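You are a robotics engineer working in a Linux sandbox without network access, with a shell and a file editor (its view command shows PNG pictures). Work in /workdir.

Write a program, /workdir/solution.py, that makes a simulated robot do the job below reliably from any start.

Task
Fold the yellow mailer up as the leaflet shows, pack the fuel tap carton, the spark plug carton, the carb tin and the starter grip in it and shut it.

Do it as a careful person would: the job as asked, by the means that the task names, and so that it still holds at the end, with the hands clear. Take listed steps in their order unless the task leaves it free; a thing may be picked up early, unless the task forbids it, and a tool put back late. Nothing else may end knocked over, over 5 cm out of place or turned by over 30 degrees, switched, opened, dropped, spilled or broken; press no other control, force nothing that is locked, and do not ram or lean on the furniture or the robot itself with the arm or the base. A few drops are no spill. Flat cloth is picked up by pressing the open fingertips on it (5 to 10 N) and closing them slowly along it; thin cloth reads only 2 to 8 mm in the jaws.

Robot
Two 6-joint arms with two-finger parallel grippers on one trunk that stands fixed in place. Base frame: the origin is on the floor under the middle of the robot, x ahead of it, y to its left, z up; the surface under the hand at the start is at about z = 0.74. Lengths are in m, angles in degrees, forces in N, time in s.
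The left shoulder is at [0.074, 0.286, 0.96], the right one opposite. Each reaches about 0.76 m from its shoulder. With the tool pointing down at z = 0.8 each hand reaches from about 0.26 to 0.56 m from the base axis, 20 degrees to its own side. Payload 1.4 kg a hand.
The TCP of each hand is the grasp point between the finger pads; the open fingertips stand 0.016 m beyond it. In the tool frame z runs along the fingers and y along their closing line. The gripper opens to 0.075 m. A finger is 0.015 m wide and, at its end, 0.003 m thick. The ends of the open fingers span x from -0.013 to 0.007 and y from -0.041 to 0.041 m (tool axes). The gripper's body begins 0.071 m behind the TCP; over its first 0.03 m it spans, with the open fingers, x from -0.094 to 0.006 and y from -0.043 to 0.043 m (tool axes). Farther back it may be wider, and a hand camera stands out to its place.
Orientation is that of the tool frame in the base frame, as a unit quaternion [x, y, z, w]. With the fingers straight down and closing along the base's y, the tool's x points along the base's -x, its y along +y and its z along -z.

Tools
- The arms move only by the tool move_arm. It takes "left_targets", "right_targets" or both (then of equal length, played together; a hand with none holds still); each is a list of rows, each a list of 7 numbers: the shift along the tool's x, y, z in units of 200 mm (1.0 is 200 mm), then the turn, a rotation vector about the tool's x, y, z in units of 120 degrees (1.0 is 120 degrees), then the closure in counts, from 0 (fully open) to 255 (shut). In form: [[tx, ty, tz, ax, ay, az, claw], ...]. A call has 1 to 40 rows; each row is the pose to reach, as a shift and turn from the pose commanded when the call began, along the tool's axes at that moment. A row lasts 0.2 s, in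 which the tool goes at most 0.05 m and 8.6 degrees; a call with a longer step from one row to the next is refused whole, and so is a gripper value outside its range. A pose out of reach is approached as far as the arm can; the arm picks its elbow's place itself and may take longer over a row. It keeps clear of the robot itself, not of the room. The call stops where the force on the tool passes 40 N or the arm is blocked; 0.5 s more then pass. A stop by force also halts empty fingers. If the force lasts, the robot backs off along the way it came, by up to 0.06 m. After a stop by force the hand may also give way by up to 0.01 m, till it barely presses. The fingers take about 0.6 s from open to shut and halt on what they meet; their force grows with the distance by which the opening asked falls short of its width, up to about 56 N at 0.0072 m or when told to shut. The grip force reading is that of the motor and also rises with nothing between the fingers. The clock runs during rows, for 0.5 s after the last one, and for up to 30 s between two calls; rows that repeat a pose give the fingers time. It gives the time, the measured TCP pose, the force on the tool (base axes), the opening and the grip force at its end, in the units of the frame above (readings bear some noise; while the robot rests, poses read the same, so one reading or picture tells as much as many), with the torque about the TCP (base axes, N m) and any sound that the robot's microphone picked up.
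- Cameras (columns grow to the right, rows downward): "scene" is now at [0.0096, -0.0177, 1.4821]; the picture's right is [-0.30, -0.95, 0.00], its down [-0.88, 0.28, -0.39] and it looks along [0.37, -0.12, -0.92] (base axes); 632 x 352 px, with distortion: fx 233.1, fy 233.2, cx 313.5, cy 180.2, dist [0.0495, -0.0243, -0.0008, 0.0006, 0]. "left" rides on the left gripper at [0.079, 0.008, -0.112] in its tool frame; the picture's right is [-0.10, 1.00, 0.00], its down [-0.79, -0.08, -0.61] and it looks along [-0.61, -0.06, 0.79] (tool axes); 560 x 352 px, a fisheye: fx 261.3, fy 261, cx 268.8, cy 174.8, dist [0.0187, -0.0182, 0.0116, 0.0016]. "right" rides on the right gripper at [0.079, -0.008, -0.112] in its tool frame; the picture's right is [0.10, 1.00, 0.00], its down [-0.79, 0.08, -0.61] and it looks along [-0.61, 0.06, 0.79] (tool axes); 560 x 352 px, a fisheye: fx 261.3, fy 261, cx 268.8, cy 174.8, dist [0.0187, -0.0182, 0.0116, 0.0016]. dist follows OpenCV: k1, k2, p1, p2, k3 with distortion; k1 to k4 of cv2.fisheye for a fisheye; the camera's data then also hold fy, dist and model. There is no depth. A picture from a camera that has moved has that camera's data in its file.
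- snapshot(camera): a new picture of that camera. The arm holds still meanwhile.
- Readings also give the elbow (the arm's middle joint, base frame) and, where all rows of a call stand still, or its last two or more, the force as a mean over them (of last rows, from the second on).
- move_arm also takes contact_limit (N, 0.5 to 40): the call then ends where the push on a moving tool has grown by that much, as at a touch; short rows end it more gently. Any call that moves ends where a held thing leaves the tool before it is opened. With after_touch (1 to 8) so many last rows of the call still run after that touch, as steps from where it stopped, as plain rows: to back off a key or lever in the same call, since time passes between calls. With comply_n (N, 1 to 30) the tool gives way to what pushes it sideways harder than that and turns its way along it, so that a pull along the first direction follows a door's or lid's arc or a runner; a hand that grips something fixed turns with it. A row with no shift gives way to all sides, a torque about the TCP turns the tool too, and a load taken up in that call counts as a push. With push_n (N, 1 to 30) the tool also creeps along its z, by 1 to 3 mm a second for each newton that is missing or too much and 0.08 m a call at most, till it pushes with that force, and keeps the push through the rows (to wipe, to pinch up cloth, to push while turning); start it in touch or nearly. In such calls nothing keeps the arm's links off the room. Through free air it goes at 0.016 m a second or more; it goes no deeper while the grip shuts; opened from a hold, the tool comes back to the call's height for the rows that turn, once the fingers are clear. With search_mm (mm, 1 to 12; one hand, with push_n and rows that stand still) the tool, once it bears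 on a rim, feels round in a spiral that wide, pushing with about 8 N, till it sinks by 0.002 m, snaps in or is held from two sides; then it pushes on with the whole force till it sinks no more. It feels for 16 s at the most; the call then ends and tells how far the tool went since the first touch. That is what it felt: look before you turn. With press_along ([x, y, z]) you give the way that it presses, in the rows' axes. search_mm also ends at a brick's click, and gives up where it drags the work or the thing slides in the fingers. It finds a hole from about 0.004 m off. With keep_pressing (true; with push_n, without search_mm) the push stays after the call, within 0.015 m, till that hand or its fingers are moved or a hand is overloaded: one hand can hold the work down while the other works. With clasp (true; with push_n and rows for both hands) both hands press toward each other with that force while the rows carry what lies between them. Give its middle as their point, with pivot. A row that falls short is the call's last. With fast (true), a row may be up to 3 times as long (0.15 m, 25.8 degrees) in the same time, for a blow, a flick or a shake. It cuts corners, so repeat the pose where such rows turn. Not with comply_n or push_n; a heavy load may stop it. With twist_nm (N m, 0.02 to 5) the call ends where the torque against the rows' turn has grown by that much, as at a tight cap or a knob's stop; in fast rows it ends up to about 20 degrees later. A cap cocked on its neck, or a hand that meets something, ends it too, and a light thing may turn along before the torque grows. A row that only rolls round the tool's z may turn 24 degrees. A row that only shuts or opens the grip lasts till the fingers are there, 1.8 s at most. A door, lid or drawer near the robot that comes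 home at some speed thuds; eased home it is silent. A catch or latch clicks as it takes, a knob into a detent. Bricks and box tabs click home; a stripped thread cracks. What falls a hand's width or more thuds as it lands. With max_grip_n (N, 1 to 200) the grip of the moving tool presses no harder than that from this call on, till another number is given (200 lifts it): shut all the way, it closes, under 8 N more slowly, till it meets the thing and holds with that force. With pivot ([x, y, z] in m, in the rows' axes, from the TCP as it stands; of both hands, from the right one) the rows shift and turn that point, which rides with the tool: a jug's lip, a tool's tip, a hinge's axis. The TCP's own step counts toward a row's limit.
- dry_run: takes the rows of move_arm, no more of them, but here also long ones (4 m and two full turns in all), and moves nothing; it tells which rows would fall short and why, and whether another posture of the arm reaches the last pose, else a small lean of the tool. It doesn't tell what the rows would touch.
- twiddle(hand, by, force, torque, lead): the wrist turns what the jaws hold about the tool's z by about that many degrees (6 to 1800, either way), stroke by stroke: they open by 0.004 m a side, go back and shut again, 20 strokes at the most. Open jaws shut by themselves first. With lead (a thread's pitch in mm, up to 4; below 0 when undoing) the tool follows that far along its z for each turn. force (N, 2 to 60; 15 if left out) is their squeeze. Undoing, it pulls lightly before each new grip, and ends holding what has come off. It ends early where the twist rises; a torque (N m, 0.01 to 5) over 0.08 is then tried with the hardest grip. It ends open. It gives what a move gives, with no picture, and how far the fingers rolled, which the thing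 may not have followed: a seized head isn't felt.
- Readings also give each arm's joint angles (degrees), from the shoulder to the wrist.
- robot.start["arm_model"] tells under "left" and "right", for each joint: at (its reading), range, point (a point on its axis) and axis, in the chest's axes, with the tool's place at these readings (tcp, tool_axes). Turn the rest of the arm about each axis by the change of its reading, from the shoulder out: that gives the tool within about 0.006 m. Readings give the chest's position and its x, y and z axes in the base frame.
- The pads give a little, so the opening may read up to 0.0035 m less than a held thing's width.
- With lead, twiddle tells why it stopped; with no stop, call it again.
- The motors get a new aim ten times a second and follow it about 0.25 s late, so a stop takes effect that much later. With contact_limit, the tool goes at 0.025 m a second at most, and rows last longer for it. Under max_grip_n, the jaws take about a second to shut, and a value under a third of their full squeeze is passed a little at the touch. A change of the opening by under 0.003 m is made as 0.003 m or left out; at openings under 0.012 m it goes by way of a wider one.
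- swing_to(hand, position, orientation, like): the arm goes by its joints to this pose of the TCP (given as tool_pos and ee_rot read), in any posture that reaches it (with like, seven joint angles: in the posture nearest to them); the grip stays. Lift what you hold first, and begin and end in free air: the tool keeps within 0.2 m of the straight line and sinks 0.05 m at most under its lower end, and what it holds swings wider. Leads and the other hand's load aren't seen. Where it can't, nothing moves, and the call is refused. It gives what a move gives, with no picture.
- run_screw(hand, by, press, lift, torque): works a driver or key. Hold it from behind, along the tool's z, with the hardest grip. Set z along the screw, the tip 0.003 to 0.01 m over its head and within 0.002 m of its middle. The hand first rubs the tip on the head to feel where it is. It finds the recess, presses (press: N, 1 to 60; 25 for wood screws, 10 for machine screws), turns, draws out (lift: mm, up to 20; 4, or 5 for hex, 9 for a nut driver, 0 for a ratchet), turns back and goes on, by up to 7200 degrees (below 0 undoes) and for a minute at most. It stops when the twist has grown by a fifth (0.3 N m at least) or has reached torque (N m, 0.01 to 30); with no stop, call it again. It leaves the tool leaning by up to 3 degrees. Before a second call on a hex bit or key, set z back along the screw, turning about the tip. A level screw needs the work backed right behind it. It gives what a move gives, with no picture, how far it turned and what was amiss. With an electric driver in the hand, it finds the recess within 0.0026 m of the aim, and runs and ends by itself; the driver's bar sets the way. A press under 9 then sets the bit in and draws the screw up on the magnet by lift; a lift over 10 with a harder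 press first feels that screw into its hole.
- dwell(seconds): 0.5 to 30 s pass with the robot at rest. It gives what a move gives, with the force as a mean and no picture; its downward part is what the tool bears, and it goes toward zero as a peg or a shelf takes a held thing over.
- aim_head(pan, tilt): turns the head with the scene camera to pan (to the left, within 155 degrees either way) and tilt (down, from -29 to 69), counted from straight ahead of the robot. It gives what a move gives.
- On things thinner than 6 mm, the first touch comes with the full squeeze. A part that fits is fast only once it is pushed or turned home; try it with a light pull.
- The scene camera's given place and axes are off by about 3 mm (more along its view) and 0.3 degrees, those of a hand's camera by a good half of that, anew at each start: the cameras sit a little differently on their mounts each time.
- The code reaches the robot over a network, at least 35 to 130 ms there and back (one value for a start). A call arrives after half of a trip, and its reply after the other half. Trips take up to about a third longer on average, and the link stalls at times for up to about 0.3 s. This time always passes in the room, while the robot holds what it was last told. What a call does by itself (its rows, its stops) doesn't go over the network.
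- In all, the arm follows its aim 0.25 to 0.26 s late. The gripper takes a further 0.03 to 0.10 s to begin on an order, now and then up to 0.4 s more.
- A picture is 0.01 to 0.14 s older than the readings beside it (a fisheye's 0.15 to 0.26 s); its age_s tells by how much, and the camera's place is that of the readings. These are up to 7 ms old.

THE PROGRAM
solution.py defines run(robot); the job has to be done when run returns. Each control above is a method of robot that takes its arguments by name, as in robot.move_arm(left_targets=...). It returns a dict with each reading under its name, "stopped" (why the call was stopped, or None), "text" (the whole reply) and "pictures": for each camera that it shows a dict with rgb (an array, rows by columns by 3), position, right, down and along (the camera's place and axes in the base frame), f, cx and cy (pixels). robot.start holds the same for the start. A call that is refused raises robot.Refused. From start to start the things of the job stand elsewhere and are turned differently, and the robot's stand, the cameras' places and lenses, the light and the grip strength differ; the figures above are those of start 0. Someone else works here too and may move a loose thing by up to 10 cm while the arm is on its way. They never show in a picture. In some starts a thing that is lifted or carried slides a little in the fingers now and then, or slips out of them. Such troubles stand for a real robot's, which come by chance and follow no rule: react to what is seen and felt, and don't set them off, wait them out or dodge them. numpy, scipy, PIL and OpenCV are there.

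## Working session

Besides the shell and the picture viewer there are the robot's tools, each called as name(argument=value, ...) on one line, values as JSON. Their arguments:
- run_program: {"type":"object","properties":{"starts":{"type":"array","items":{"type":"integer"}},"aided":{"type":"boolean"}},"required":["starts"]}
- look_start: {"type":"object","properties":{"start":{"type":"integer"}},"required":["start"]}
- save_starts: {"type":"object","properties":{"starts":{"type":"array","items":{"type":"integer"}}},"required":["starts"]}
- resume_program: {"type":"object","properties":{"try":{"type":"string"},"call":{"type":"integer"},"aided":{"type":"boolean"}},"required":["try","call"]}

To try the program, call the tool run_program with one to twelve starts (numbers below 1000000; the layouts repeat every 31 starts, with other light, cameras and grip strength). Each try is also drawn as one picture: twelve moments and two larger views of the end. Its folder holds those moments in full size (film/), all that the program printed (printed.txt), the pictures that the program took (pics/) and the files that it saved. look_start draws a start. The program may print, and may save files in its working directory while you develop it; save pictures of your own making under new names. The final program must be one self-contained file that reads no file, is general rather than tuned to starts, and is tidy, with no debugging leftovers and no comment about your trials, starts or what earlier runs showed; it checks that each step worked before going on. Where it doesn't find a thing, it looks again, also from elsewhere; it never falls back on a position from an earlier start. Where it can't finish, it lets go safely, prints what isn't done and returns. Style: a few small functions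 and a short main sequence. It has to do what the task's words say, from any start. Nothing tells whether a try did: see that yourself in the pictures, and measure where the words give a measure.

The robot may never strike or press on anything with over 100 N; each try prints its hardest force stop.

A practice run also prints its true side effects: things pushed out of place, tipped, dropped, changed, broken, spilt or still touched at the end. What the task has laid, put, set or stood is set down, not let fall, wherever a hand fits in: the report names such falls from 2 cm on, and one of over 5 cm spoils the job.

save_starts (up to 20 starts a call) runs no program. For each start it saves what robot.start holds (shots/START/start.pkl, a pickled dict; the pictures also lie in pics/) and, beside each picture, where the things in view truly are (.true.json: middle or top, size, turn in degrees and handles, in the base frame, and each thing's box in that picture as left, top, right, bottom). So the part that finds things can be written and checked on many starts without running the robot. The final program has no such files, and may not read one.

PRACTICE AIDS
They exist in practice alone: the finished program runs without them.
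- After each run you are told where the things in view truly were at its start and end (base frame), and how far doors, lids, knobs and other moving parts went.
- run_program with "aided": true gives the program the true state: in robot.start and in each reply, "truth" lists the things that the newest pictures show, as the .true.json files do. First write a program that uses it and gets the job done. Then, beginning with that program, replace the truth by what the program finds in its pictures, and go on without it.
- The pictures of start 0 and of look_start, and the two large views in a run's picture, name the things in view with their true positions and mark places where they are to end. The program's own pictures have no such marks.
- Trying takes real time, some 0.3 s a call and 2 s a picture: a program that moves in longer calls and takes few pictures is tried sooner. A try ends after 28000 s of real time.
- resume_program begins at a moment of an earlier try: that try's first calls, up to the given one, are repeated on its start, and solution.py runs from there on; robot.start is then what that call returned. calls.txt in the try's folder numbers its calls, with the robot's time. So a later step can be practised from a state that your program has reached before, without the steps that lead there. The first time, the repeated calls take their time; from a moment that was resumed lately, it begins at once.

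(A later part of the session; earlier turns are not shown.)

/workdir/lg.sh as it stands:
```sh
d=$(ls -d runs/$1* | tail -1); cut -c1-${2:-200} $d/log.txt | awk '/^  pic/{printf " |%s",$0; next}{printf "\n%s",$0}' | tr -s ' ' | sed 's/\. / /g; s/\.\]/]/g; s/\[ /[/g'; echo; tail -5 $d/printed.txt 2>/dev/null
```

```bash
cd /workdir; cat src/a_geom.py src/b_arm.py src/c_box.py
```

```text
from collections import namedtuple

import cv2
import numpy as np
from scipy import ndimage
from scipy.spatial.transform import Rotation

# Lengths are in mm and angles in degrees; a pose is a 4x4 matrix.
EX, EY, EZ = np.eye(3)
SIDE = {'left': 1, 'right': -1}


def unit(v):
    v = np.asarray(v, float)
    return v / (np.linalg.norm(v, axis=-1, keepdims=True) + 1e-12)


def frame(rot=np.eye(3), at=(0, 0, 0)):
    pose = np.eye(4)
    pose[:3, :3], pose[:3, 3] = rot, at
    return pose


def shift(x=0, y=0, z=0):
    return frame(at=(x, y, z))


def turn(axis, angle, about=(0, 0, 0)):
    rot = cv2.Rodrigues(np.asarray(axis, float) * np.radians(angle))[0]
    return frame(rot, about - rot @ np.asarray(about, float))


def inv(pose):
    return frame(pose[:3, :3].T, -pose[:3, :3].T @ pose[:3, 3])


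def apply(pose, points):
    return np.asarray(points, float) @ pose[:3, :3].T + pose[:3, 3]


def rotvec(rot):
    return Rotation.from_matrix(rot).as_rotvec(degrees=True)


def gap(a, b):
    """Shift and turn (a rotation vector) that take pose a to pose b."""
    return np.r_[b[:3, 3] - a[:3, 3], rotvec(b[:3, :3] @ a[:3, :3].T)]


def nudge(pose, step):
    return frame(turn(step[3:], 1)[:3, :3] @ pose[:3, :3], pose[:3, 3] + step[:3])


def twist(axis, about, at):
    """What one degree about an axis does to a pose at a point."""
    return np.r_[np.radians(np.cross(axis, at - about)), axis]


class Arm:
    """One arm's kinematics, and a model of how its true pose differs from its readings."""
    JOINTS = [0, 1, 3, 4, 5, 6]
    MIDDLE = np.array([30, 40, 90, 40, 90, 0])
    # Expected size of: joint offsets, joint gains, sag per N m, base tilt, base shift, camera shift, camera turn.
    SPREAD = np.r_[0.7, 1.5, 1.5, 4, 1.5, 1.5, [0.5] * 6, 0.1, 0.15, 0.6, 0.6, 0.5, 1, 12, 4, 4, [1.5] * 3, [0.25] * 3]

    def __init__(self, start, name):
        model, chest = start['arm_model'][name], np.array(start['chest position'])
        self.name, self.side = name, SIDE[name]
        self.at, self.range, self.axes = (np.array(model[k])[self.JOINTS] for k in ('at', 'range', 'axis'))
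        self.axes = unit(self.axes)
        self.points = 1000 * (np.array(model['point'])[self.JOINTS] + chest)
        self.home = frame(Rotation.from_matrix(np.transpose(model['tool_axes'])).as_matrix(), 1000 * (model['tcp'] + chest))
        self.error = np.zeros(len(self.SPREAD))
        self.read(start)
        self.set_aim((self.q, np.zeros(3), self.width))
        self.mount = inv(self.reading) @ camera_pose(start['pictures'][name])

    def read(self, reply):
        name = self.name
        self.reading = frame(Rotation.from_quat(reply[name + '_ee_rot']).as_matrix(), 1000 * np.array(reply[name + '_tool_pos']))
        self.q = self.solve(self.reading, np.array(reply[name + '_joint angles'])[self.JOINTS], self.nominal)[0]
        self.width, self.force = 1000 * reply[name + '_grip_width'], np.array(reply[name + '_force'])

    def nominal(self, q):
        """The tool's pose at these joint angles, with each joint's place and axis."""
        pose, points, axes = np.eye(4), [], []
        for point, axis, angle in zip(self.points, self.axes, q - self.at):
            points.append(apply(pose, point))
            axes.append(pose[:3, :3] @ axis)
            pose = pose @ turn(axis, angle, point)
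        return pose @ self.home, np.array(points), np.array(axes)

    def joint_terms(self, q):
        """How each offset, gain and sag coefficient enters the joint angles."""
        tool, points, axes = self.nominal(q)
        masses = np.array([1.4, 1.0, 0.8, 0.7])
        centres = np.array([points[1:3].mean(0), points[2:4].mean(0), points[3::2].mean(0), apply(tool, [0, 0, -110])])
        torque = [np.cross(masses[i:] @ (centres[i:] - points[i + 1]), -0.0098 * EZ) @ axes[i + 1] for i in range(4)]
        return np.c_[np.eye(6), np.diag((q - self.MIDDLE) / 57), np.eye(6)[:, 1:5] * torque]

    def actual(self, q):
        """Like nominal, for where the arm truly is at these readings."""
        error = self.error
        tool, points, axes = self.nominal(q + self.joint_terms(q) @ error[:16])
        base = shift(*error[18:21]) @ turn([*error[16:18], 0], 1, self.points[0])
        return base @ tool, apply(base, points), axes @ base[:3, :3].T

    def camera(self, q):
        """The hand camera's true pose, and its change with each term of the error."""
        tool, points, axes = self.actual(q)
        pose = tool @ self.mount @ nudge(np.eye(4), self.error[21:])
        at, rot = pose[:3, 3], pose[:3, :3]
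        joints = np.array([twist(a, p, at) for a, p in zip(axes, points)]).T
        return pose, np.c_[joints @ self.joint_terms(q), twist(EX, points[0], at), twist(EY, points[0], at),
                           np.eye(6)[:, :3], np.kron(np.eye(2), rot)]

    def solve(self, pose, q, forward):
        """Joint angles near q that give this pose, and by how much they miss it."""
        weight = np.array([1, 1, 1, 3, 3, 3])
        for _ in range(40):
            tool, points, axes = forward(q)
            miss = gap(tool, pose) * weight
            if np.linalg.norm(miss) < 0.03:
                break
            jac = np.c_[np.radians(np.cross(axes, tool[:3, 3] - points)), axes].T * weight[:, None]
            step = jac.T @ np.linalg.solve(jac @ jac.T + 0.01 * np.eye(6), miss)
            q = np.clip(q + step * min(1, 25 / np.abs(step).max()), *self.range.T)
        return q, np.linalg.norm(miss)

    def tips(self, q):
        return self.actual(q)[0] @ shift(z=16)

    def reach(self, tips, q):
        """Joint angles near q that truly bring the fingertips to this pose."""
        q, miss = self.solve(tips @ shift(z=-16), q, self.actual)
        if miss > 1:
            raise Trouble(f'the {self.name} hand cannot reach {tips[:3, 3].round()}')
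        return q

    def pressing(self, q, force):
        """The pose to command so that the soft joints push with this force at q."""
        tool, points, axes = self.actual(q)
        torque = np.cross(axes, apply(tool, [0, 0, 16]) - points) @ force / 1000
        return self.nominal(q + np.degrees(torque / STIFFNESS))[0]

    def set_aim(self, aim):
        self.aim, self.command = aim, self.pressing(*aim[:2])

    def targets(self, aims):
        """The rows of move_arm for these aims."""
        steps = [(inv(self.command) @ self.pressing(q, force), opening) for q, force, opening in aims]
        return [np.r_[step[:3, 3] / 200, rotvec(step[:3, :3]) / 120, np.clip(255 - 3.4 * opening, 0, 255)].tolist()
                for step, opening in steps]

    # Balls (x, y, z, radius) that outline a finger, half of the hand, the wrist and the forearm.
    BALLS = [np.array(b, float) for b in (
        [(8, 5, 14, 4), (4, 14, -5, 5), (8, 17, -36, 9), (-27, 13, -23, 6), (-62, 26, -53, 8), (4, 22, -64, 11), (-93, 19, -72, 9)],
        [(-88, 29, -97, 9), (-6, 44, -91, 8), (-50, 36, -110, 12), (-43, 0, -140, 28), (-44, 0, -175, 33),
         (104, 6, -120, 9), (90, 6, -136, 11), (80, 8, -112, 10), (48, 0, -108, 11)],
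        [(73, -12, -3, 24), (68, -12, 32, 23), (2, 16, 56, 34), (9, -17, 54, 36), (-64, 6, -5, 26)],
        [(-20, 0, 13, 44), (18, 0, 50, 35), (12, 0, 100, 37), (20, 0, 150, 35), (20, 0, 200, 35)])]

    def outline(self, joints, opening):
        """Balls that outline the hand, wrist and forearm, from the result of nominal or actual."""
        tool, points, axes = joints
        wrist, mirror = apply(tool, [-44, 0, -166]), np.diag([1, -1, 1, 1])
        back, fore = unit(points[3] - wrist), unit(points[2] - points[3])
        finger = shift(0, opening / 2)
        frames = [(tool @ finger, 0), (tool @ mirror @ finger, 0), (tool, 1), (tool @ mirror, 1),
                  (frame(np.c_[axes[4], axes[3], back], wrist), 2), (frame(np.c_[np.cross(axes[3], fore), axes[3], fore], points[3]), 3)]
        return np.vstack([np.c_[apply(f, self.BALLS[i][:, :3]), self.BALLS[i][:, 3]] for f, i in frames])


def apart(a, b):
    """The clearance between two sets of balls."""
    return (np.linalg.norm(a[:, None, :3] - b[:, :3], axis=2) - a[:, 3:] - b[:, 3]).min()


def off_stand(balls):
    """The clearance between balls and the beam that the arms stand on."""
    return (np.hypot(np.maximum(balls[:, 0] - 152, 0), balls[:, 2] - np.clip(balls[:, 2], 797, 863)) - balls[:, 3]).min()


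def camera_pose(picture):
    axes = np.transpose([picture[k] for k in ('right', 'down', 'along')])
    return frame(Rotation.from_matrix(axes).as_matrix(), 1000 * np.asarray(picture['position']))


def mirrored(points):
    return [(x, -y) for x, y in points[::-1]]


def blank_panels():
    """Each panel's parent, a point on its crease, the way it extends from there, and its outline, in the flat blank.

    The blank's x runs from the front wall to the lid and its y to the left; side is 1 (left) or -1 (right).
    """
    def whole(half):
        return half + mirrored(half)

    panels = {'base': (None, None, None, whole([(66.5, 108.2), (-66.5, 108.2)])),
              'front': ('base', (-66.5, 0), -EX, whole([(-66.5, 104.9), (-129.5, 104.9), (-129.5, 12), (-121, 8.5), (-117.5, 0.1)])),
              'back': ('base', (66.5, 0), EX, whole([(129.5, 104.9), (66.5, 104.9)])),
              'lid': ('back', (129.5, 0), EX, whole([(259.5, 97.4), (129.5, 97.4)])),
              'tuck': ('lid', (259.5, 0), EX, whole([(316.5, 74.5), (311.2, 87.2), (298.5, 92.5), (259.5, 92.5)]))}
    ear = [(126, 104.9), (126, 143), (110, 167.2), (74, 167.2), (70, 163), (70, 104.9)]
    inner = [(63.5, 178.1), (60.5, 238.3), (-60.5, 238.3), (-63.5, 178.1)]
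    wing = [(255, 97.4), (235, 151.5), (183, 151.5), (150, 128), (135, 110), (131, 97.4)]
    for side in (1, -1):
        for name, parent, crease, outline in (
                ('front ear', 'front', 104.9, [(-x, y) for x, y in ear[::-1]]), ('back ear', 'back', 104.9, ear),
                ('outer', 'base', 108.2, [(67, 108.2), (67, 171.2), (-67, 171.2), (-67, 108.2)]),
                ('top', ('outer', side), 171.2, [(65, 171.2), (65, 178.1), (-65, 178.1), (-65, 171.2)]),
                ('inner', ('top', side), 178.1, inner), ('wing', 'lid', 97.4, wing)):
            panels[name, side] = (parent, (0, side * crease), side * EY, outline if side > 0 else mirrored(outline))
    return panels


PANELS = blank_panels()


def panel_poses(angles):
    """Where each panel of the flat blank goes when the creases stand at these angles."""
    poses = {'base': np.eye(4)}
    for name, (parent, crease, way, _) in list(PANELS.items())[1:]:
        poses[name] = poses[parent] @ turn(np.cross(way, EZ), angles.get(name, 0), (*crease, 1.5))
    return poses
```

```bash
cd /workdir; cat src/d_rig.py src/dev_err.py src/dev.py; cat m.py 2>/dev/null || cat src/m.py
```

```text
MIRROR = np.diag([1., -1, 1, 1])
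STIFFNESS = np.array([80, 80, 80, 10, 10, 10])
TABLE = shift(z=740)
Tip = namedtuple('Tip', 'pose opening force')


def tip(x, y, z, yaw=0, pitch=0, lean=0, opening=0, finger=0, force=(0, 0, 0)):
    """A way point of the right hand's fingertips; the left hand takes its mirror image.

    Pitch points the fingers away from the camera's side, lean towards +y. With finger (-1 or 1) the place is that of
    one open finger. Force (N) is what the tips are to push with.
    """
    pose = shift(x, y, z) @ turn(EZ, yaw) @ turn(EX, lean) @ turn(EY, 180 - pitch) @ shift(0, -finger * opening / 2)
    return Tip(pose, opening, np.array(force, float))


class Trouble(Exception):
    """A step did not work."""


class Rig:
    """Moves the two arms through way points."""

    def __init__(self, robot):
        self.robot = robot
        self.arms = {side: Arm(robot.start, name) for name, side in SIDE.items()}
        self.box = TABLE
        self.angles = {}

    def place(self, side, point, base):
        """A way point in the robot's frame."""
        if side > 0:
            point = Tip(MIRROR @ point.pose @ MIRROR, point.opening, point.force * [1, -1, 1])
        return Tip(base @ point.pose, point.opening, base[:3, :3] @ point.force)

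    def plan(self, ways, pace, straight):
        """For each row, each arm's joint angles, force and opening."""
        last = {side: self.arms[side].aim for side in ways}
        rows = []
        for points in zip(*ways.values()):
            goals = dict(zip(ways, points))
            ends = {side: self.arms[side].reach(goals[side].pose, last[side][0]) for side in ways}
            starts = {side: self.arms[side].tips(last[side][0]) for side in ways}
            count = 1
            for side, goal in goals.items():
                step = gap(starts[side], goal.pose)
                count = max(count, np.linalg.norm(step[:3]) / pace, np.linalg.norm(step[3:]) / min(6, pace),
                            np.abs(ends[side] - last[side][0]).max() / 6, np.linalg.norm(goal.force - last[side][1]) * 4 / pace)
            for share in np.linspace(0, 1, int(np.ceil(count)) + 1)[1:]:
                row = {}
                for side, goal in goals.items():
                    q, force, opening = (a + (b - a) * share for a, b in zip(last[side], (ends[side], goal.force, goal.opening)))
                    if straight:
                        q = self.arms[side].reach(nudge(starts[side], gap(starts[side], goal.pose) * share), q)
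                    row[side] = q, force, opening
                rows.append(row)
            last = rows[-1]
        return rows

    def play(self, rows, **options):
        """Sends the rows; tells whether they ran to their end."""
        for first in range(0, len(rows), 40):
            part = rows[first:first + 40]
            targets = {self.arms[side].name + '_targets': self.arms[side].targets([row[side] for row in part]) for side in part[0]}
            reply = self.reply = self.robot.move_arm(**targets, **options)
            for side, arm in self.arms.items():
                arm.read(reply)
                if side in part[0]:
                    arm.set_aim((arm.q, np.zeros(3), arm.width) if reply['stopped'] else part[-1][side])
            if reply['stopped']:
                return False
        return True

    def move(self, ways, pace=8, base=None, straight=True, **options):
        """Takes the hands (a dict by side) through their way points, at pace mm a row."""
        base = self.box if base is None else base
        ways = {side: [self.place(side, point, base) for point in way] for side, way in ways.items()}
        return self.play(self.plan(ways, pace, straight), **options)

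    def go(self, side, *way, **options):
        return self.move({side: way}, **options)

    def travel(self, side, *way, **options):
        return self.move({side: way}, pace=30, straight=False, **options)

    def where(self, side):
        """The fingertips' place in the box's frame, mirrored for the left hand."""
        arm = self.arms[side]
        return (inv(self.box) @ arm.tips(arm.q))[:3, 3] * [1, -side, 1]
ERR={20: {'left': [-0.363, 1.741, -0.611, 4.836, -0.437, -1.074, -0.197, -0.199, -0.599, -0.525, 0.012, 0.044, -0.039, -0.023, 0.473, 0.313, 0.376, -1.437, 14.412, 0.929, -4.901, 1.42, 0.382, -0.711, -0.086, 0.122, 0.025], 'right': [-0.007, 1.186, -0.145, 2.015, -0.529, 0.012, -0.455, -0.216, -0.285, -0.372, -0.144, -0.128, -0.013, 0.018, 0.169, 0.14, -0.117, -0.658, 7.625, -3.625, 0.203, -0.15, 0.158, -2.165, 0.121, 0.183, 0.157]}, 23: {'left': [-0.454, -0.418, 0.024, -4.423, -1.428, -1.36, -0.53, 0.115, -0.149, -0.242, 0.026, -0.035, 0.006, 0.047, 0.184, 0.109, 0.139, -0.415, -20.188, 2.0, -1.096, 0.161, 0.886, -1.298, -0.012, -0.16, -0.089], 'right': [-0.001, -0.471, 0.784, 0.02, -0.179, -1.172, 0.344, 0.294, -0.211, -0.277, -0.706, 0.029, 0.027, 0.161, 0.356, 0.112, 0.108, -1.197, 4.444, 3.448, -0.814, 0.23, -1.44, 0.582, -0.181, 0.131, 0.045]}}


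import pickle,glob,os
_LOG=open('log.txt','w')
def log(*a): print(*a,file=_LOG,flush=True)
np.set_printoptions(precision=1,suppress=True,linewidth=200)
TN={'front wall':'front','back wall':'back','lid':'lid','tuck flap':'tuck'}
for _n,_s in SIDE.items():
    for _a,_b in (('front ear','front ear'),('back ear','back ear'),('outer wall','outer'),('wall top','top'),('inner wall','inner'),('lid wing','wing')): TN[_n+' '+_a]=(_b,_s)
def sh(n): return n if isinstance(n,str) else 'LR'[n[1]<0]+{'front ear':'Fe','back ear':'Be'}.get(n[0],n[0][0])
class Count:
    def __init__(s,r,n=0): s.r=r; s.n=n; s.start=r.start; s.Refused=r.Refused; s.t=0
    def __getattr__(s,k):
        def f(**kw):
            s.n+=1; r=getattr(s.r,k)(**kw); s.t=r.get('time',s.t)
            for l in r.get('text','').split('\n'):
                if any(w in l for w in ('click','thud','crack','out of reach','as far as')): log('   TEXT',l[-150:])
            return r
        return f
def true_state(truth):
    T={t['name'][14:]:t for t in truth if t['name'].startswith('yellow mailer')}
    ang={TN[n]:t['now'] for n,t in T.items() if n in TN}
    box=None
    if '' in T: t=T['']; box=shift(1000*t['centre'][0],1000*t['centre'][1],740)@turn(EZ,t['yaw']+90)
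    return box,ang,T
class DevRig(Rig):
    quiet=False; npic=0
    def move(s,ways,**kw):
        ok=Rig.move(s,ways,**kw)
        if not ok: log('STOP',s.reply['stopped'][:90])
        if kw.get('straight',True) and not s.quiet:
            for side,w in ways.items():
                a=s.arms[side]; T=s.place(side,w[-1],s.box if kw.get('base') is None else kw['base']).pose; m=[1,-side,1]
                log(s.robot.n,'LR'[side<0],w[-1].pose[:3,3].round(),'e',(a.tips(a.q)-T)[:3,3]@s.box[:3,:3]*m,'F',a.force@s.box[:3,:3]*m,'w',round(a.width,1))
        return ok
    def play(s,rows,**kw):
        near=np.array([999.,999])
        for row in rows:
            O=[a.outline(a.nominal(row.get(k,a.aim)[0]),row.get(k,a.aim)[2]) for k,a in s.arms.items()]
            near=np.minimum(near,(apart(*O),min(map(off_stand,O))))
        if near.min()<20: log('   near',near)
        if near.min()<2: raise Trouble('too near')
        return Rig.play(s,rows,**kw)
    def snap(s,cam='scene',setbox=False):
        cam={1:'left',-1:'right'}.get(cam,cam)
        r=s.robot.snapshot(camera=cam); box,ang,T=true_state(r['truth']); o=''; s.truth=r['truth']
        if box is not None:
            B=inv(s.box)@box; e=np.r_[B[:2,3],1000*T['']['centre'][2]-741,rotvec(B[:3,:3])[2],T['']['tilt']]
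            if np.abs(e).max()>1.4: o=f'box{e.round()}'
            if setbox: s.box=box
        s.angles.update(ang)
        log(f'  pic{s.npic}',o,*[f"{sh(n)}={round(a)}" for n,a in ang.items() if abs(a)>0.7 and (n not in s.said or abs(s.said[n]-a)>1.5)],*[f"{sh(n)}=0" for n,a in ang.items() if abs(a)<=0.7 and abs(s.said.get(n,0))>2]); s.npic+=1
        s.said.update({n:a for n,a in ang.items() if abs(s.said.get(n,99)-a)>1.5})
        PICS.append(dict(cam=cam,pic=r['pictures'][cam],truth=r['truth'],q={k:a.q for k,a in s.arms.items()},w={k:a.width for k,a in s.arms.items()},box=s.box,angles=dict(s.angles)))
        return r
PICS=[]
def dev_run(robot,stages,start=20):
    "stages: list of functions; state is saved after each so that resume_program can go on"
    if 'arm_model' in robot.start and robot.start['time']<0.01:
        rig=DevRig(Count(robot)); first=0; rig.said={}
        for a in rig.arms.values(): a.error=np.array(ERR[start][a.name])
        rig.box=true_state(robot.start['truth'])[0]
    else:
        S=[s for f in sorted(glob.glob('/workdir/runs/*/states.pkl')) for s in pickle.load(open(f,'rb')) if abs(s['t']-robot.start['time'])<0.02][-1]
        rig=DevRig.__new__(DevRig); rig.__dict__.update(S['rig']); rig.robot=Count(robot,S['n']); first=S['stage']; rig.arms={}; rig.npic=0
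        for k,d in S['arms'].items(): rig.arms[k]=a=Arm.__new__(Arm); a.__dict__.update(d)
    states=[]
    try:
        for i,f in list(enumerate(stages))[first:]:
            f(rig); r=rig.robot.dwell(seconds=0.5)
            log(f'== stage {i} {f.__name__} done at call {rig.robot.n}')
            states.append(pickle.loads(pickle.dumps(dict(t=r['time'],n=rig.robot.n,stage=i+1,rig={k:v for k,v in rig.__dict__.items() if k not in('robot','arms','reply')},arms={k:a.__dict__ for k,a in rig.arms.items()}))))
    except Trouble as e: log('TROUBLE',e)
    finally:
        pickle.dump(states,open('states.pkl','wb')); pickle.dump(PICS,open('pics.pkl','wb'))
HOME=tip(290,-300,150,opening=0)
def home(rig,side): rig.travel(side,HOME,base=TABLE)
def up(rig,side,h=80):
    a=rig.arms[side]; T=a.tips(a.aim[0]); rig.play(rig.plan({side:[Tip(T,a.aim[2],np.zeros(3)),Tip(shift(z=h)@T,a.aim[2],np.zeros(3))]},15,True))
def slide(rig,goal):
    P=lambda z,f=(0,0,0):tip(20,-135,z,force=f)
    rig.move({s:[P(50)] for s in (1,-1)},pace=30,straight=False)
    rig.move({s:[P(12),P(3),P(3,(0,0,-6))] for s in (1,-1)},pace=4)
    ways={1:[],-1:[]}; g=gap(rig.box,goal)
    for s in ways:
        pts=[rig.place(s,P(3),nudge(rig.box,g*k/4)) for k in range(5)]
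        d=unit(pts[-1].pose[:3,3]-pts[0].pose[:3,3])
        ways[s]=[Tip(p.pose,0,3*d-6*EZ) for p in pts]
    rig.play(rig.plan(ways,6,True)); rig.box=goal
    rig.move({s:[P(3,(0,0,-4)),P(3),P(50)] for s in (1,-1)},pace=5)
    rig.snap('left',True)
def s_slide(rig):
    slide(rig,shift(320,0,740))

def hold(rig,side,x,y,force=16,**tilt):
    P=lambda z,f=0:tip(x,y,z,force=(0,0,-f),**tilt)
    rig.travel(side,P(70)); rig.go(side,P(12),P(2),P(2,force),pace=5)
def moment(name,angle,rest=0):
    "N mm"
    length={'front':210,'back':210,'lid':195,'tuck':185}.get(name) or {'outer':134,'wing':124}.get(name[0],56)
    full=lambda a:np.interp(a,(0,20,55,180),(0,1.4,2.1,2.4))*length
    return full(angle) if rest<1 else min(full(angle),full(rest/0.6)*(angle-rest)/(rest/0.6-rest))
def on(rig,crease,angle,panel,point,rest=0,extra=(0,0,0),**tilt):
    pose=panel_poses({crease:angle})[panel]
    _,at,way,_=PANELS[crease]
    r=(np.array(point[:2])-at)@way[:2]
    return tip(*apply(pose,point),force=pose[:3,:3]@(EZ*max(0,moment(crease,angle,rest))/r+extra),**tilt)
def bend_ear(rig,side,end):
    def P(y,z,f=(0,0,0)): return tip(92*end,y,z,lean=15,opening=30,finger=-1,force=f)
    rig.travel(side,P(-178,40)); rig.go(side,P(-178,10))
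    rig.go(side,P(-176,1,(0,0,-4)),P(-176,1,(0,4,-4)),P(-161,1,(0,4,-4)),P(-165,1,(0,4.5,-2)),pace=3)
    way=[]
    for th in (10,20,30,42):
        c,s=np.cos(np.radians(th)),np.sin(np.radians(th)); n=min(1,th/15)
        way.append(P(-104.9-60*c,1.5+60*s,(0,4.5*c+n*s,n*c-4.5*s)))
    rig.go(side,*way,pace=3)
    rig.go(side,P(-104.9-60*c,1.5+60*s),P(-190,45),pace=8); rig.snap(side)
WEDGE=dict(lean=55,pitch=12,opening=55,finger=-1)
def s_ear(rig):
    hold(rig,-1,50,45,lean=28,pitch=18,yaw=-20); bend_ear(rig,1,1)
def s_rest(rig):
    up(rig,-1); hold(rig,-1,-82,20,18,yaw=90,lean=-8,pitch=10)
    rig.travel(1,tip(112,-180,40,**WEDGE)); rig.go(1,tip(112,-180,12,**WEDGE)); rig.go(1,tip(112,-175,3,**WEDGE),tip(112,-114,3,**WEDGE),pace=4); rig.snap(1)
    def P(th,k=1):
        T=turn(-EY,th,(-66.5,0,1.5))
        return tip(*apply(T,(112,-112,2)),force=T[:3,2]*k*(moment('front',th)/178+0.6),**WEDGE)
    rig.go(1,*[P(th) for th in (10,20,30,40,50,60,70)],pace=8); rig.robot.dwell(seconds=12); rig.snap(1)
    H=lambda a,f:tip(*apply(panel_poses({'front':a})['front'],(-82,20,2+a/12)),yaw=90,lean=-8,pitch=10,force=(0,0,-f))
    rig.move({1:[P(55,.6),P(40,.3),P(28,.2),P(14,.2),P(0,0)],-1:[H(0,12),H(0,5),H(10,5),H(22,5),H(34,5)]},pace=8); rig.snap(1)
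    rig.go(1,tip(112,-180,5,**WEDGE)); up(rig,-1); rig.snap(1,True)
def s_under(rig):
    hold(rig,-1,50,45,lean=28,pitch=18,yaw=-20)
    rig.go(1,tip(118,-178,4,**WEDGE),tip(118,-130,3,**WEDGE),tip(118,-105,4,force=(0,2,0),**WEDGE),tip(118,-95,5,force=(0,4,0),**WEDGE),pace=4)
    P=lambda th,y=-95,rest=0,push=2:on(rig,'back',th,'back',(118,y,1),rest,(0,push,0),**WEDGE)
    rig.go(1,*[P(th) for th in (15,30,45,62)],pace=4); rig.snap(1)
    rig.go(1,P(30,-100,30,0),P(22,-185,30,0),pace=6); up(rig,-1); rig.snap(1,True)


def on_lid(th,r,y,rest,drag=0,d=-4,**tilt):
    M=max(0,moment('back',th,rest)); bend=M*(1-63/r)/15
    pose=panel_poses({'back':th,'lid':bend})['lid']; p=apply(pose,(66.5+r,y,d)); out=unit((p-(66.5,0,0))*(1,0,1))
    return tip(*p,force=np.cross(out,EY)*M/r-out*drag,**tilt)
def s_push(rig):
    hold(rig,-1,-18,25,18,yaw=90,lean=-24,pitch=22)
    rest=rig.angles['back']
    P=lambda th,y,r=135,k=0:on_lid(th,r,y,rest,k,lean=62)
    rig.travel(1,P(rest-10,-185)); rig.go(1,P(rest-10,-112),P(rest,-112))
    rig.go(1,P(35,-104),P(50,-95),P(65,-85),P(80,-75),P(90,-70,128,1),P(98,-70,120,2),pace=8); rig.robot.dwell(seconds=15); rig.snap(1)
    rest=58
    rig.go(1,P(85,-70),P(70,-80),P(50,-95)); up(rig,-1,70); rig.snap(1,True)
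def s_over(rig):
    rig.travel(-1,tip(0,-210,120,lean=22))
    hold(rig,-1,25,-183,20,lean=22)
    rest=rig.angles['back']
    P=lambda th,r,y,k=0,lean=66,pitch=-8:on_lid(th,r,y,rest,k,lean=lean,pitch=pitch)
    rig.go(1,P(rest-10,150,-70),P(rest,150,-65))
    rig.go(1,*[P(*p) for p in ((80,150,-60,1),(90,145,-50,1.5),(100,135,-25,2.5,58),(112,120,0,3,50),(124,100,0,3.5,42),(132,80,0,4,35),(138,62,0,5,28,0),(144,52,0,4,25,0))],pace=6); rig.snap(1)
    rig.robot.dwell(seconds=30); rig.snap(1)
    rest=82
    rig.go(1,P(130,56,0,0,28,0),P(118,75,0,0,38),P(105,110,-20,0,52),P(88,135,-65),P(72,140,-90),P(66,140,-190)); up(rig,-1,60); rig.snap(1,True)
def slide2(rig,goal):
    P=lambda z,f=(0,0,0):tip(0,-190,z,lean=15,force=f)
    rig.move({s:[tip(0,-230,110,lean=15),P(50)] for s in (1,-1)},pace=30,straight=False)
    rig.move({s:[P(12),P(3),P(3,(0,0,-7))] for s in (1,-1)},pace=4)
    ways={1:[],-1:[]}; g=gap(rig.box,goal)
    for s in ways:
        pts=[rig.place(s,P(3),nudge(rig.box,g*k/4)) for k in range(5)]
        d=unit(pts[-1].pose[:3,3]-pts[0].pose[:3,3])
        ways[s]=[Tip(p.pose,0,3.8*d-7*EZ) for p in pts]
    rig.play(rig.plan(ways,6,True)); rig.box=goal
    rig.move({s:[P(3,(0,0,-4)),P(3),P(50),tip(-30,-220,130,lean=25)] for s in (1,-1)},pace=8)
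    rig.snap('left',True); rig.snap('right')
def s_move(rig): slide2(rig,shift(390,0,740))
def grip(th,y=-35,r=24,op=0,off=0,dz=0,press=0):
    p=apply(panel_poses({'front':th})['front'],(-66.5-r,y,1.5-off))
    return tip(*p+(0,0,dz),yaw=90,lean=th-90,pitch=33,opening=op,force=(0,0,-press))
def s_front(rig):
    rig.travel(1,tip(-10,-70,130,yaw=90,lean=-5,pitch=28))
    hold(rig,1,5,-50,18,yaw=90,lean=-5,pitch=28)
    rest=rig.angles['front']
    def P(th,op,r=66,push=1):
        pose=panel_poses({'front':th})['front']; M=max(0,moment('front',th,rest))*push
        edge=apply(pose,(-66.5-r,-35,0)); axis=np.array([np.sin(np.radians(24)),0,-np.cos(np.radians(24))])
        return tip(*edge+axis*(14+max(0,th-rest)*0.6),yaw=90,lean=-24,pitch=30,opening=op,finger=1,force=pose[:3,2]*M/63)
    w=P(rest,50,72); rig.travel(-1,Tip(shift(-25,0,70)@w.pose,50,w.force)); rig.go(-1,w,P(rest,50,63),pace=5); rig.snap(-1)
    rig.go(-1,P(45,50,63),P(55,45,63),P(65,40,63),pace=4); rig.snap(-1)
    rig.go(-1,grip(66,op=20),grip(66),grip(66),pace=4); rig.snap(-1)
    rig.go(-1,grip(66,press=8)); up(rig,1,90); rig.travel(1,tip(-30,-230,130,lean=25))
    rig.go(-1,grip(90,press=10),grip(116,press=10),pace=4); rig.robot.dwell(seconds=20); rig.snap(1)
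    rig.go(-1,grip(90,press=12),pace=4); rig.snap(1,True)
def fold_ears(rig,side):
    def P(name,a,y=-149,d=-4,rest=0,**tilt):
        pose=panel_poses({'front':89,'back':rig.angles['back'],(name,-1):a})[name,-1]
        return tip(*apply(pose,(100 if name[0]=='b' else -100,y,d)),force=pose[:3,2]*np.clip((a-rest)/25,0,1.8),**tilt)
    F=lambda a,**k:P('front ear',a,yaw=90,pitch=35,**k)
    w=F(-25); rig.travel(side,Tip(shift(0,-30,80)@w.pose,0,w.force)); rig.go(side,w)
    rig.go(side,*[F(a) for a in range(0,151,15)],pace=8); rig.robot.dwell(seconds=15); rig.snap(side)
    rig.go(side,*[F(a,rest=100) for a in range(135,50,-20)],pace=10); up(rig,side,70); rig.snap(side)
    B=lambda a,**k:P('back ear',a,pitch=np.interp(a,(20,90,150),(5,35,45)),lean=np.interp(a,(90,150),(50,22)),**k)
    w=B(-30); rig.travel(side,Tip(shift(-60,-60,60)@w.pose,0,w.force),Tip(shift(0,-50,20)@w.pose,0,w.force)); rig.go(side,w)
    rig.go(side,*[B(a) for a in range(0,151,15)],pace=8); rig.robot.dwell(seconds=15); rig.snap(side)
    rig.go(side,*[B(a,rest=100) for a in range(135,50,-20)],pace=10); rig.go(side,tip(0,-220,110,lean=40,pitch=20),pace=15); rig.snap(side,True)
def s_ears(rig): fold_ears(rig,1)
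def run(robot): dev_run(robot,[s_slide,s_ear,s_rest,s_under,s_push,s_over,s_move,s_front,s_ears])
```

```bash
cd /workdir; sh lg.sh 035 | tail -40; ls runs/035_start20 runs/035_start20/film runs/035_start20/pics | head -80; cat chk.py; cat mont.py
```

```text
55 R [25 -183 2] e [0.3 -2 -1.7] F [-0.4 0.4 18.3] w 0.0
56 L [163 -65 117] e [-0.7 -0.7 -3.5] F [2.6 0.2 -0.4] w 0.0
58 L [27 0 35] e [-40 -10.3 3.8] F [-0.7 -1.7 11.7] w 0.0 | pic0 box[-2 -1 0 1 0] lid=39 RBe=-12 back=143 LBe=-13 | pic1 box[-2 -1 0 1 0] lid=28 back=150 RBe=-38 LBe=-38
62 L [128 -190 127] e [0.8 1.5 1.5] F [-1.6 1.5 0.2] w 0.0 | pic2 box[-2 -2 0 1 0] RBe=-19 LBe=-14
== stage 5 s_over done at call 65
67 L [0 -190 3] e [0.7 -1.7 -1.7] F [-1.1 -0.2 6.5] w 0.0
67 R [0 -190 3] e [0.6 -0.2 -0.6] F [-0.5 0.6 7.3] w 0.0
69 L [-30 -220 130] e [0.3 0.3 -0.8] F [2.6 -0.2 -0.7] w 0.0
69 R [-30 -220 130] e [-0 0.9 -2 ] F [0 -0.3 -0.9] w 0.0 | pic3 box[1 -3 0 0 0] | pic4 
== stage 6 s_move done at call 72
75 L [5 -50 2] e [-3.8 1 -0.6] F [0.3 0.8 16.4] w 0.0
STOP stopped in row 14 (right hand): the force on the tool passed its limit at 42 N (the readin
STOP stopped in row 25 (right hand): the force on the tool passed its limit at 40 N (the readin
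77 R [-93 -35 29] e [107.7 -129.3 129.4] F [2.5 -3.9 1.7] w 44.1 | pic5 box[48 -45 27 -14 12] Rw=-11 LFe=10 Lo=10 Lw=5 front=11
 near [13.9 38.4]
STOP stopped in row 40 (right hand): the force on the tool passed its limit at 41 N (the readin
79 R [-62 -35 34] e [75.2 -80.2 106.7] F [-0.5 -4.5 3.6] w 48.5 | pic6 box[50 0 9 -27 7] Rw=-63 LFe=5 Lo=5 front=19 lid=24
STOP stopped in row 37 (right hand): the force on the tool passed its limit at 42 N (the readin
81 R [-76 -35 23] e [97.8 -34.9 107.8] F [0.2 -3.9 2.5] w 24.3 | pic7 box[55 21 6 -31 4] Rw=-114 LFe=3 Lo=7 lid=20
STOP stopped in row 19 (right hand): the force on the tool passed its limit at 41 N (the readin
83 R [-76 -35 23] e [92.8 -17.8 89.1] F [-0.7 -4.5 2.8] w 0.0
 near [16.2 77.5]
86 R [-56 -35 23] e [-30.1 -14.9 -18.5] F [-0.1 -1.7 6.8] w 0.0 | pic8 box[68 70 5 -35 1] Ri=2 Ro=-2 Rw=-80 back=66
89 R [-66 -35 26] e [-23 -14.6 -20 ] F [2.8 0.2 8.4] w 0.0 | pic9 box[68 71 5 -35 1] RBe=-17
== stage 7 s_front done at call 91
TROUBLE the left hand cannot reach [484 261 855]
runs/035_start20:
calls.txt
film
film.png
log.txt
pics
pics.pkl
printed.txt
solution.py
states.pkl

runs/035_start20/film:
00_124s.png
01_136s.png
02_164s.png
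03_176s.png
04_187s.png
05_199s.png
06_242s.png
07_259s.png
08_276s.png
09_298s.png
10_339s.png
11_342s.png

runs/035_start20/pics:
087_left.json
087_left.png
090_left.json
090_left.png
093_left.json
093_left.png
101_left.json
101_left.png
102_right.json
102_right.png
110_right.json
110_right.png
112_right.json
112_right.png
115_right.json
115_right.png
123_left.json
123_left.png
125_left.json
125_left.png
"offline clearance checker"
import pickle,numpy as np
exec(open('src/a_geom.py').read()+open('src/b_arm.py').read()+open('src/c_box.py').read()+open('src/d_rig.py').read())
np.set_printoptions(precision=0,suppress=True,linewidth=200)
def hand(op,h0=12):
    P=[]
    for h in np.arange(h0,88,6.):
        x0=max(-94,-5-0.84*h-max(0,h-35)*0.6); t=min(23,2.5+0.29*h)
        for x in np.linspace(x0,6,int((6-x0)/7)+2):
            for y in (0,t):
                for s in (1,-1): P.append((x,s*(op/2+y),16-h))
    n=len(P)
    for z in (-71,-86,-101):
        for x in np.linspace(-94,6,12):
            for y in np.linspace(-45,45,10):
                if z==-71 or abs(y)==45 or x in(-94,6): P.append((x,y,z))
    for z in np.arange(-110,-200,-12):
        for a in np.arange(0,6.28,0.4): P.append((-44+34*np.cos(a),34*np.sin(a),z))
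    m=len(P)
    for x in np.arange(10,70,10): P+= [(x,8,-108),(x,-8,-108)]
    for u in (-21,-10,0,10,21):
        for v in (-21,-10,0,10,21):
            for w in (0,-12,-24): P.append(np.array([79,0,-112])+u*np.array([0.79,0,0.61])+v*EY+w*np.array([-0.61,0,0.79]))
    return np.array(P),np.array(['finger']*n+['body']*(m-n)+['cam']*(len(P)-m))
def pdist(P,poly):
    A=np.array(poly,float); B=np.roll(A,-1,0); E=B-A; d=P[:,None,:2]-A
    t=np.clip((d*E).sum(2)/(E*E).sum(1),0,1); de=np.linalg.norm(d-t[...,None]*E,axis=2).min(1)
    cr=((A[:,1]>P[:,1:2])!=(B[:,1]>P[:,1:2]))&(P[:,:1]<A[:,0]+(P[:,1:2]-A[:,1])*E[:,0]/(E[:,1]+1e-12))
    return np.hypot(np.where(cr.sum(1)%2,0,de),P[:,2]-1.5)-1.5
st=pickle.load(open('shots/20/start.pkl','rb')); ARM={h:Arm(st,h) for h in SIDE}
MIR=np.diag([1,-1,1,1.])
def ik(h,T):
    a=ARM[h]; q,m=a.solve(T,a.q,a.nominal); return q,m,np.abs(q[:,None]-a.range).min(1)
def check(w,angles={},other=None,box=shift(380,0,740),skip=(),show=True,h0=12,name=''):
    T,op=w.pose@shift(z=-16),w.opening; P,kind=hand(op,h0); P=apply(T,P); out={}
    for n,pose in panel_poses(angles).items():
        if n in skip: continue
        d=pdist(apply(inv(pose),P),PANELS[n][3]); out[n]=(d.min(),kind[d.argmin()])
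    q,m,lim=ik('right',box@T); O=ARM['right'].outline(ARM['right'].nominal(q),op)
    r=dict(miss=m,lim=lim.min(),stand=off_stand(O),table=(O[14:,2]-O[14:,3]).min()-740,xmax=(O[:,0]+O[:,3]).max())
    if other is not None:
        q2,m2,l2=ik('left',box@MIR@other[0]@MIR@shift(z=-16)); O2=ARM['left'].outline(ARM['left'].nominal(q2),other[1]); r.update(arms=apart(O,O2),miss=max(m,m2),lim=min(lim.min(),l2.min()),stand=min(r['stand'],off_stand(O2)))
    if show: print(name,' '.join(f'{k}={v:.0f}' for k,v in r.items()),'j%d'%lim.argmin(),'|',' '.join(f"{n if isinstance(n,str) else n[0]+'LR'[n[1]<0]}:{d:.0f}{k[0]}" for n,(d,k) in sorted(out.items(),key=lambda t:t[1][0])[:4] if d<25))
    return r,out
def best(fn,angles,other=None,box=shift(385,0,740),skip=(),n=3,name='',**grid):
    import itertools
    R=[]
    for v in itertools.product(*grid.values()):
        kw=dict(zip(grid,v)); r,out=check(fn(**kw),angles,other,box,skip,show=False)
        sc={**{k:d[0] for k,d in out.items()},'arms':r.get('arms',99)-15,'stand':r['stand']-15,'table':r['table'],'lim':r['lim']*2-10 if r['miss']<1 else -99}
        k=min(sc,key=sc.get); R.append((round(sc[k]),v,k))
    print(name,list(grid),*[f'{s}:{v}{k}' for s,v,k in sorted(R,key=lambda t:-t[0])[:n]])
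import sys,cv2,glob,numpy as np,os
# mont.py RUNPREFIX idx... (picture indices in pics/, python slices allowed)  -> v/a.png
def mont(files,cols=3,s=1.0,out='v/a.png',crop=None):
    ims=[]
    for f in files:
        im=cv2.imread(f)
        if 'scene' not in f and '/film/' not in f: im=im[::-1,::-1].copy()
        else:
            im=im[:,36:596].copy() if crop is None else cv2.resize(im[crop[1]:crop[3],crop[0]:crop[2]],(560,352),interpolation=cv2.INTER_CUBIC)
        im=cv2.resize(im,(560,352))
        cv2.putText(im,os.path.basename(f)[:-4],(5,20),0,0.6,(255,0,0),2); ims.append(im)
    while len(ims)%cols: ims.append(np.zeros_like(ims[0]))
    o=np.vstack([np.hstack(ims[i:i+cols]) for i in range(0,len(ims),cols)])
    cv2.imwrite(out,cv2.resize(o,None,fx=s,fy=s,interpolation=cv2.INTER_CUBIC if s>1 else cv2.INTER_AREA))
if __name__=='__main__':
    d=sorted(glob.glob(f'runs/{sys.argv[1]}*'))[-1]; fs=sorted(glob.glob(d+'/pics/*.png'))[3:]
    sel=[]; kw={}
    for a in sys.argv[2:]:
        if '=' in a: k,v=a.split('='); kw[k]=eval(v)
        elif ':' in a: sel+=eval(f'fs[{a}]')
        else: sel.append(fs[int(a)])
    mont(sel,**kw)
```

View /workdir/runs/035_start20/film.png

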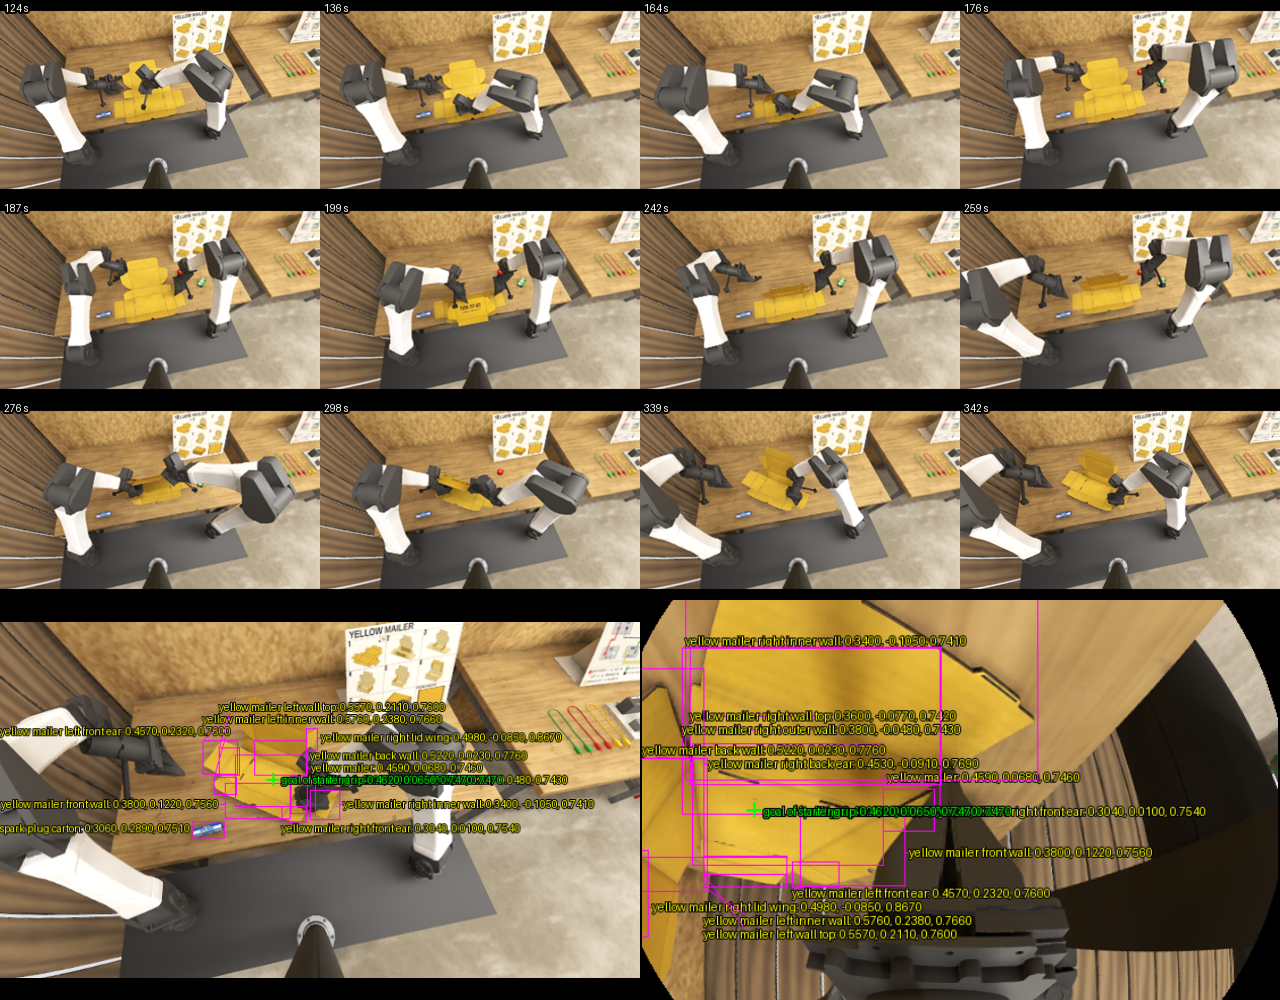

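View /workdir/start0/pics/000_scene.png

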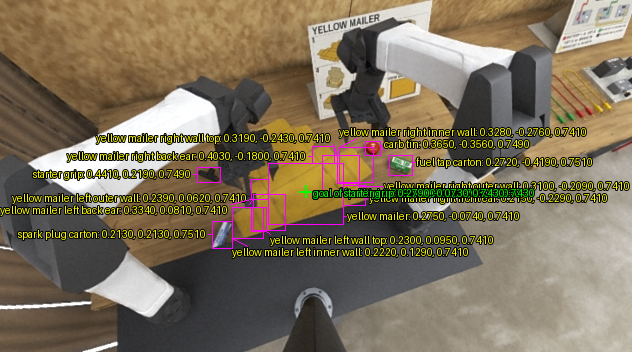

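```bash
cd /workdir; sh lg.sh 034 | tail -22; grep -n "def s_over" -A12 runs/034_start20/solution.py; sh lg.sh 035 | head -8; cat runs/035_start20/calls.txt | tail -50 | cut -c1-80 | head -20; nproc
```

```text
43 R [-18 25 2] e [-5 -1.1 -0.8] F [-1.1 -0.9 19.5] w 0.0
45 L [193 -112 48] e [0.2 -4.5 -7.5] F [1.1 -1.7 -1.2] w 0.0
46 L [41 -70 119] e [2.3 -1.3 -0.6] F [3.8 -1.1 2.9] w 0.0 | pic0 Lw=8 lid=24 back=95 LBe=24
49 L [157 -95 101] e [0.4 1.4 0.5] F [-2.8 -0 0.3] w 0.0 | pic1 lid=11 back=52
== stage 4 s_push done at call 52
55 R [25 -183 2] e [-0.4 -1.9 -1.6] F [0.1 0.3 18.7] w 0.0
56 L [163 -65 117] e [-0.1 -0.5 -4.2] F [1.4 -0.5 -0.8] w 0.0
57 L [77 -60 151] e [-5.9 -0.4 -4 ] F [1.8 -0.7 0.7] w 0.0 | pic2 box[-2 -1 1 1 0] lid=13
59 L [42 -50 144] e [-6.6 -1.9 -7.8] F [2.4 -0.2 0.6] w 0.0 | pic3 box[-2 -1 1 1 0] lid=16
61 L [19 -25 127] e [-5.9 -5.1 -9.8] F [-0.1 -0.3 1 ] w 0.0 | pic4 box[-2 -1 4 1 2] lid=18 back=109
63 L [6 0 105] e [-7.3 -7.5 -14 ] F [-0.4 -1.3 1.9] w 0.0 | pic5 box[-2 -1 3 1 1] back=123
65 L [-1 0 82] e [-9.4 -9.9 -11.2] F [0 -1.6 2.8] w 0.0 | pic6 box[-2 -1 1 1 0] back=134
67 L [-4 0 61] e [-13.7 -10.3 -4.4] F [-1.4 -2.3 4.1] w 0.0 | pic7 box[-2 -1 0 1 0] lid=24 RBe=-4 back=138
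69 L [-7 0 43] e [-15.7 -9.8 2.1] F [-2 -3.8 7.9] w 0.0 | pic8 box[-2 -1 0 1 0] lid=32 RBe=-10 back=142 | pic9 box[-2 -1 0 1 0] lid=27 RBe=-20 back=145
74 L [120 -190 131] e [-0.7 2 1.3] F [-1.8 1.2 0.4] w 0.0 | pic10 box[-2 -1 0 1 0] RBe=-9 LBe=-3
== stage 5 s_over done at call 77
470:def s_over(rig):
471-    rig.travel(-1,tip(0,-210,120,lean=22))
472-    hold(rig,-1,25,-183,20,lean=22)
473-    rest=rig.angles['back']
474-    P=lambda th,r,y,k=0,lean=66,pitch=-8:on_lid(th,r,y,rest,k,lean=lean,pitch=pitch)
475-    rig.go(1,P(rest-10,150,-70),P(rest,150,-65))
476-    for p in ((80,150,-60,1),(92,145,-50,1.5),(104,135,-25,2.5,58),(116,120,0,3,50),(128,105,0,3,42),(140,92,0,2,35),(152,84,0,1,30)):
477-        rig.go(1,P(*p),pace=6); rig.snap(1)
478-    rig.robot.dwell(seconds=20); rig.snap(1)
479-    rest=90
480-    rig.go(1,P(135,95,0,0,38),P(120,110,-10,0,48),P(105,130,-40,0,58),P(90,140,-65),P(75,140,-90),P(70,140,-190)); up(rig,-1,60); rig.snap(1,True)
481-def run(robot): dev_run(robot,[s_slide,s_ear,s_rest,s_under,s_push,s_over])

55 R [25 -183 2] e [0.3 -2 -1.7] F [-0.4 0.4 18.3] w 0.0
56 L [163 -65 117] e [-0.7 -0.7 -3.5] F [2.6 0.2 -0.4] w 0.0
58 L [27 0 35] e [-40 -10.3 3.8] F [-0.7 -1.7 11.7] w 0.0 | pic0 box[-2 -1 0 1 0] lid=39 RBe=-12 back=143 LBe=-13 | pic1 box[-2 -1 0 1 0] lid=28 back=150 RBe=-38 LBe=-38
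62 L [128 -190 127] e [0.8 1.5 1.5] F [-1.6 1.5 0.2] w 0.0 | pic2 box[-2 -2 0 1 0] RBe=-19 LBe=-14
== stage 5 s_over done at call 65
67 L [0 -190 3] e [0.7 -1.7 -1.7] F [-1.1 -0.2 6.5] w 0.0
67 R [0 -190 3] e [0.6 -0.2 -0.6] F [-0.5 0.6 7.3] w 0.0
42 129.6 s move_arm
43 136.0 s move_arm
44 139.0 s move_arm
45 142.2 s move_arm
46 148.5 s move_arm
47 164.1 s dwell
48 164.2 s snapshot
49 168.4 s move_arm
50 171.1 s move_arm
51 171.2 s snapshot
52 172.3 s dwell
53 176.4 s move_arm
54 177.6 s move_arm
55 184.2 s move_arm
56 187.1 s move_arm
57 195.8 s move_arm
58 198.7 s move_arm
59 198.8 s snapshot
60 229.4 s dwell
61 229.5 s snapshot
2
```

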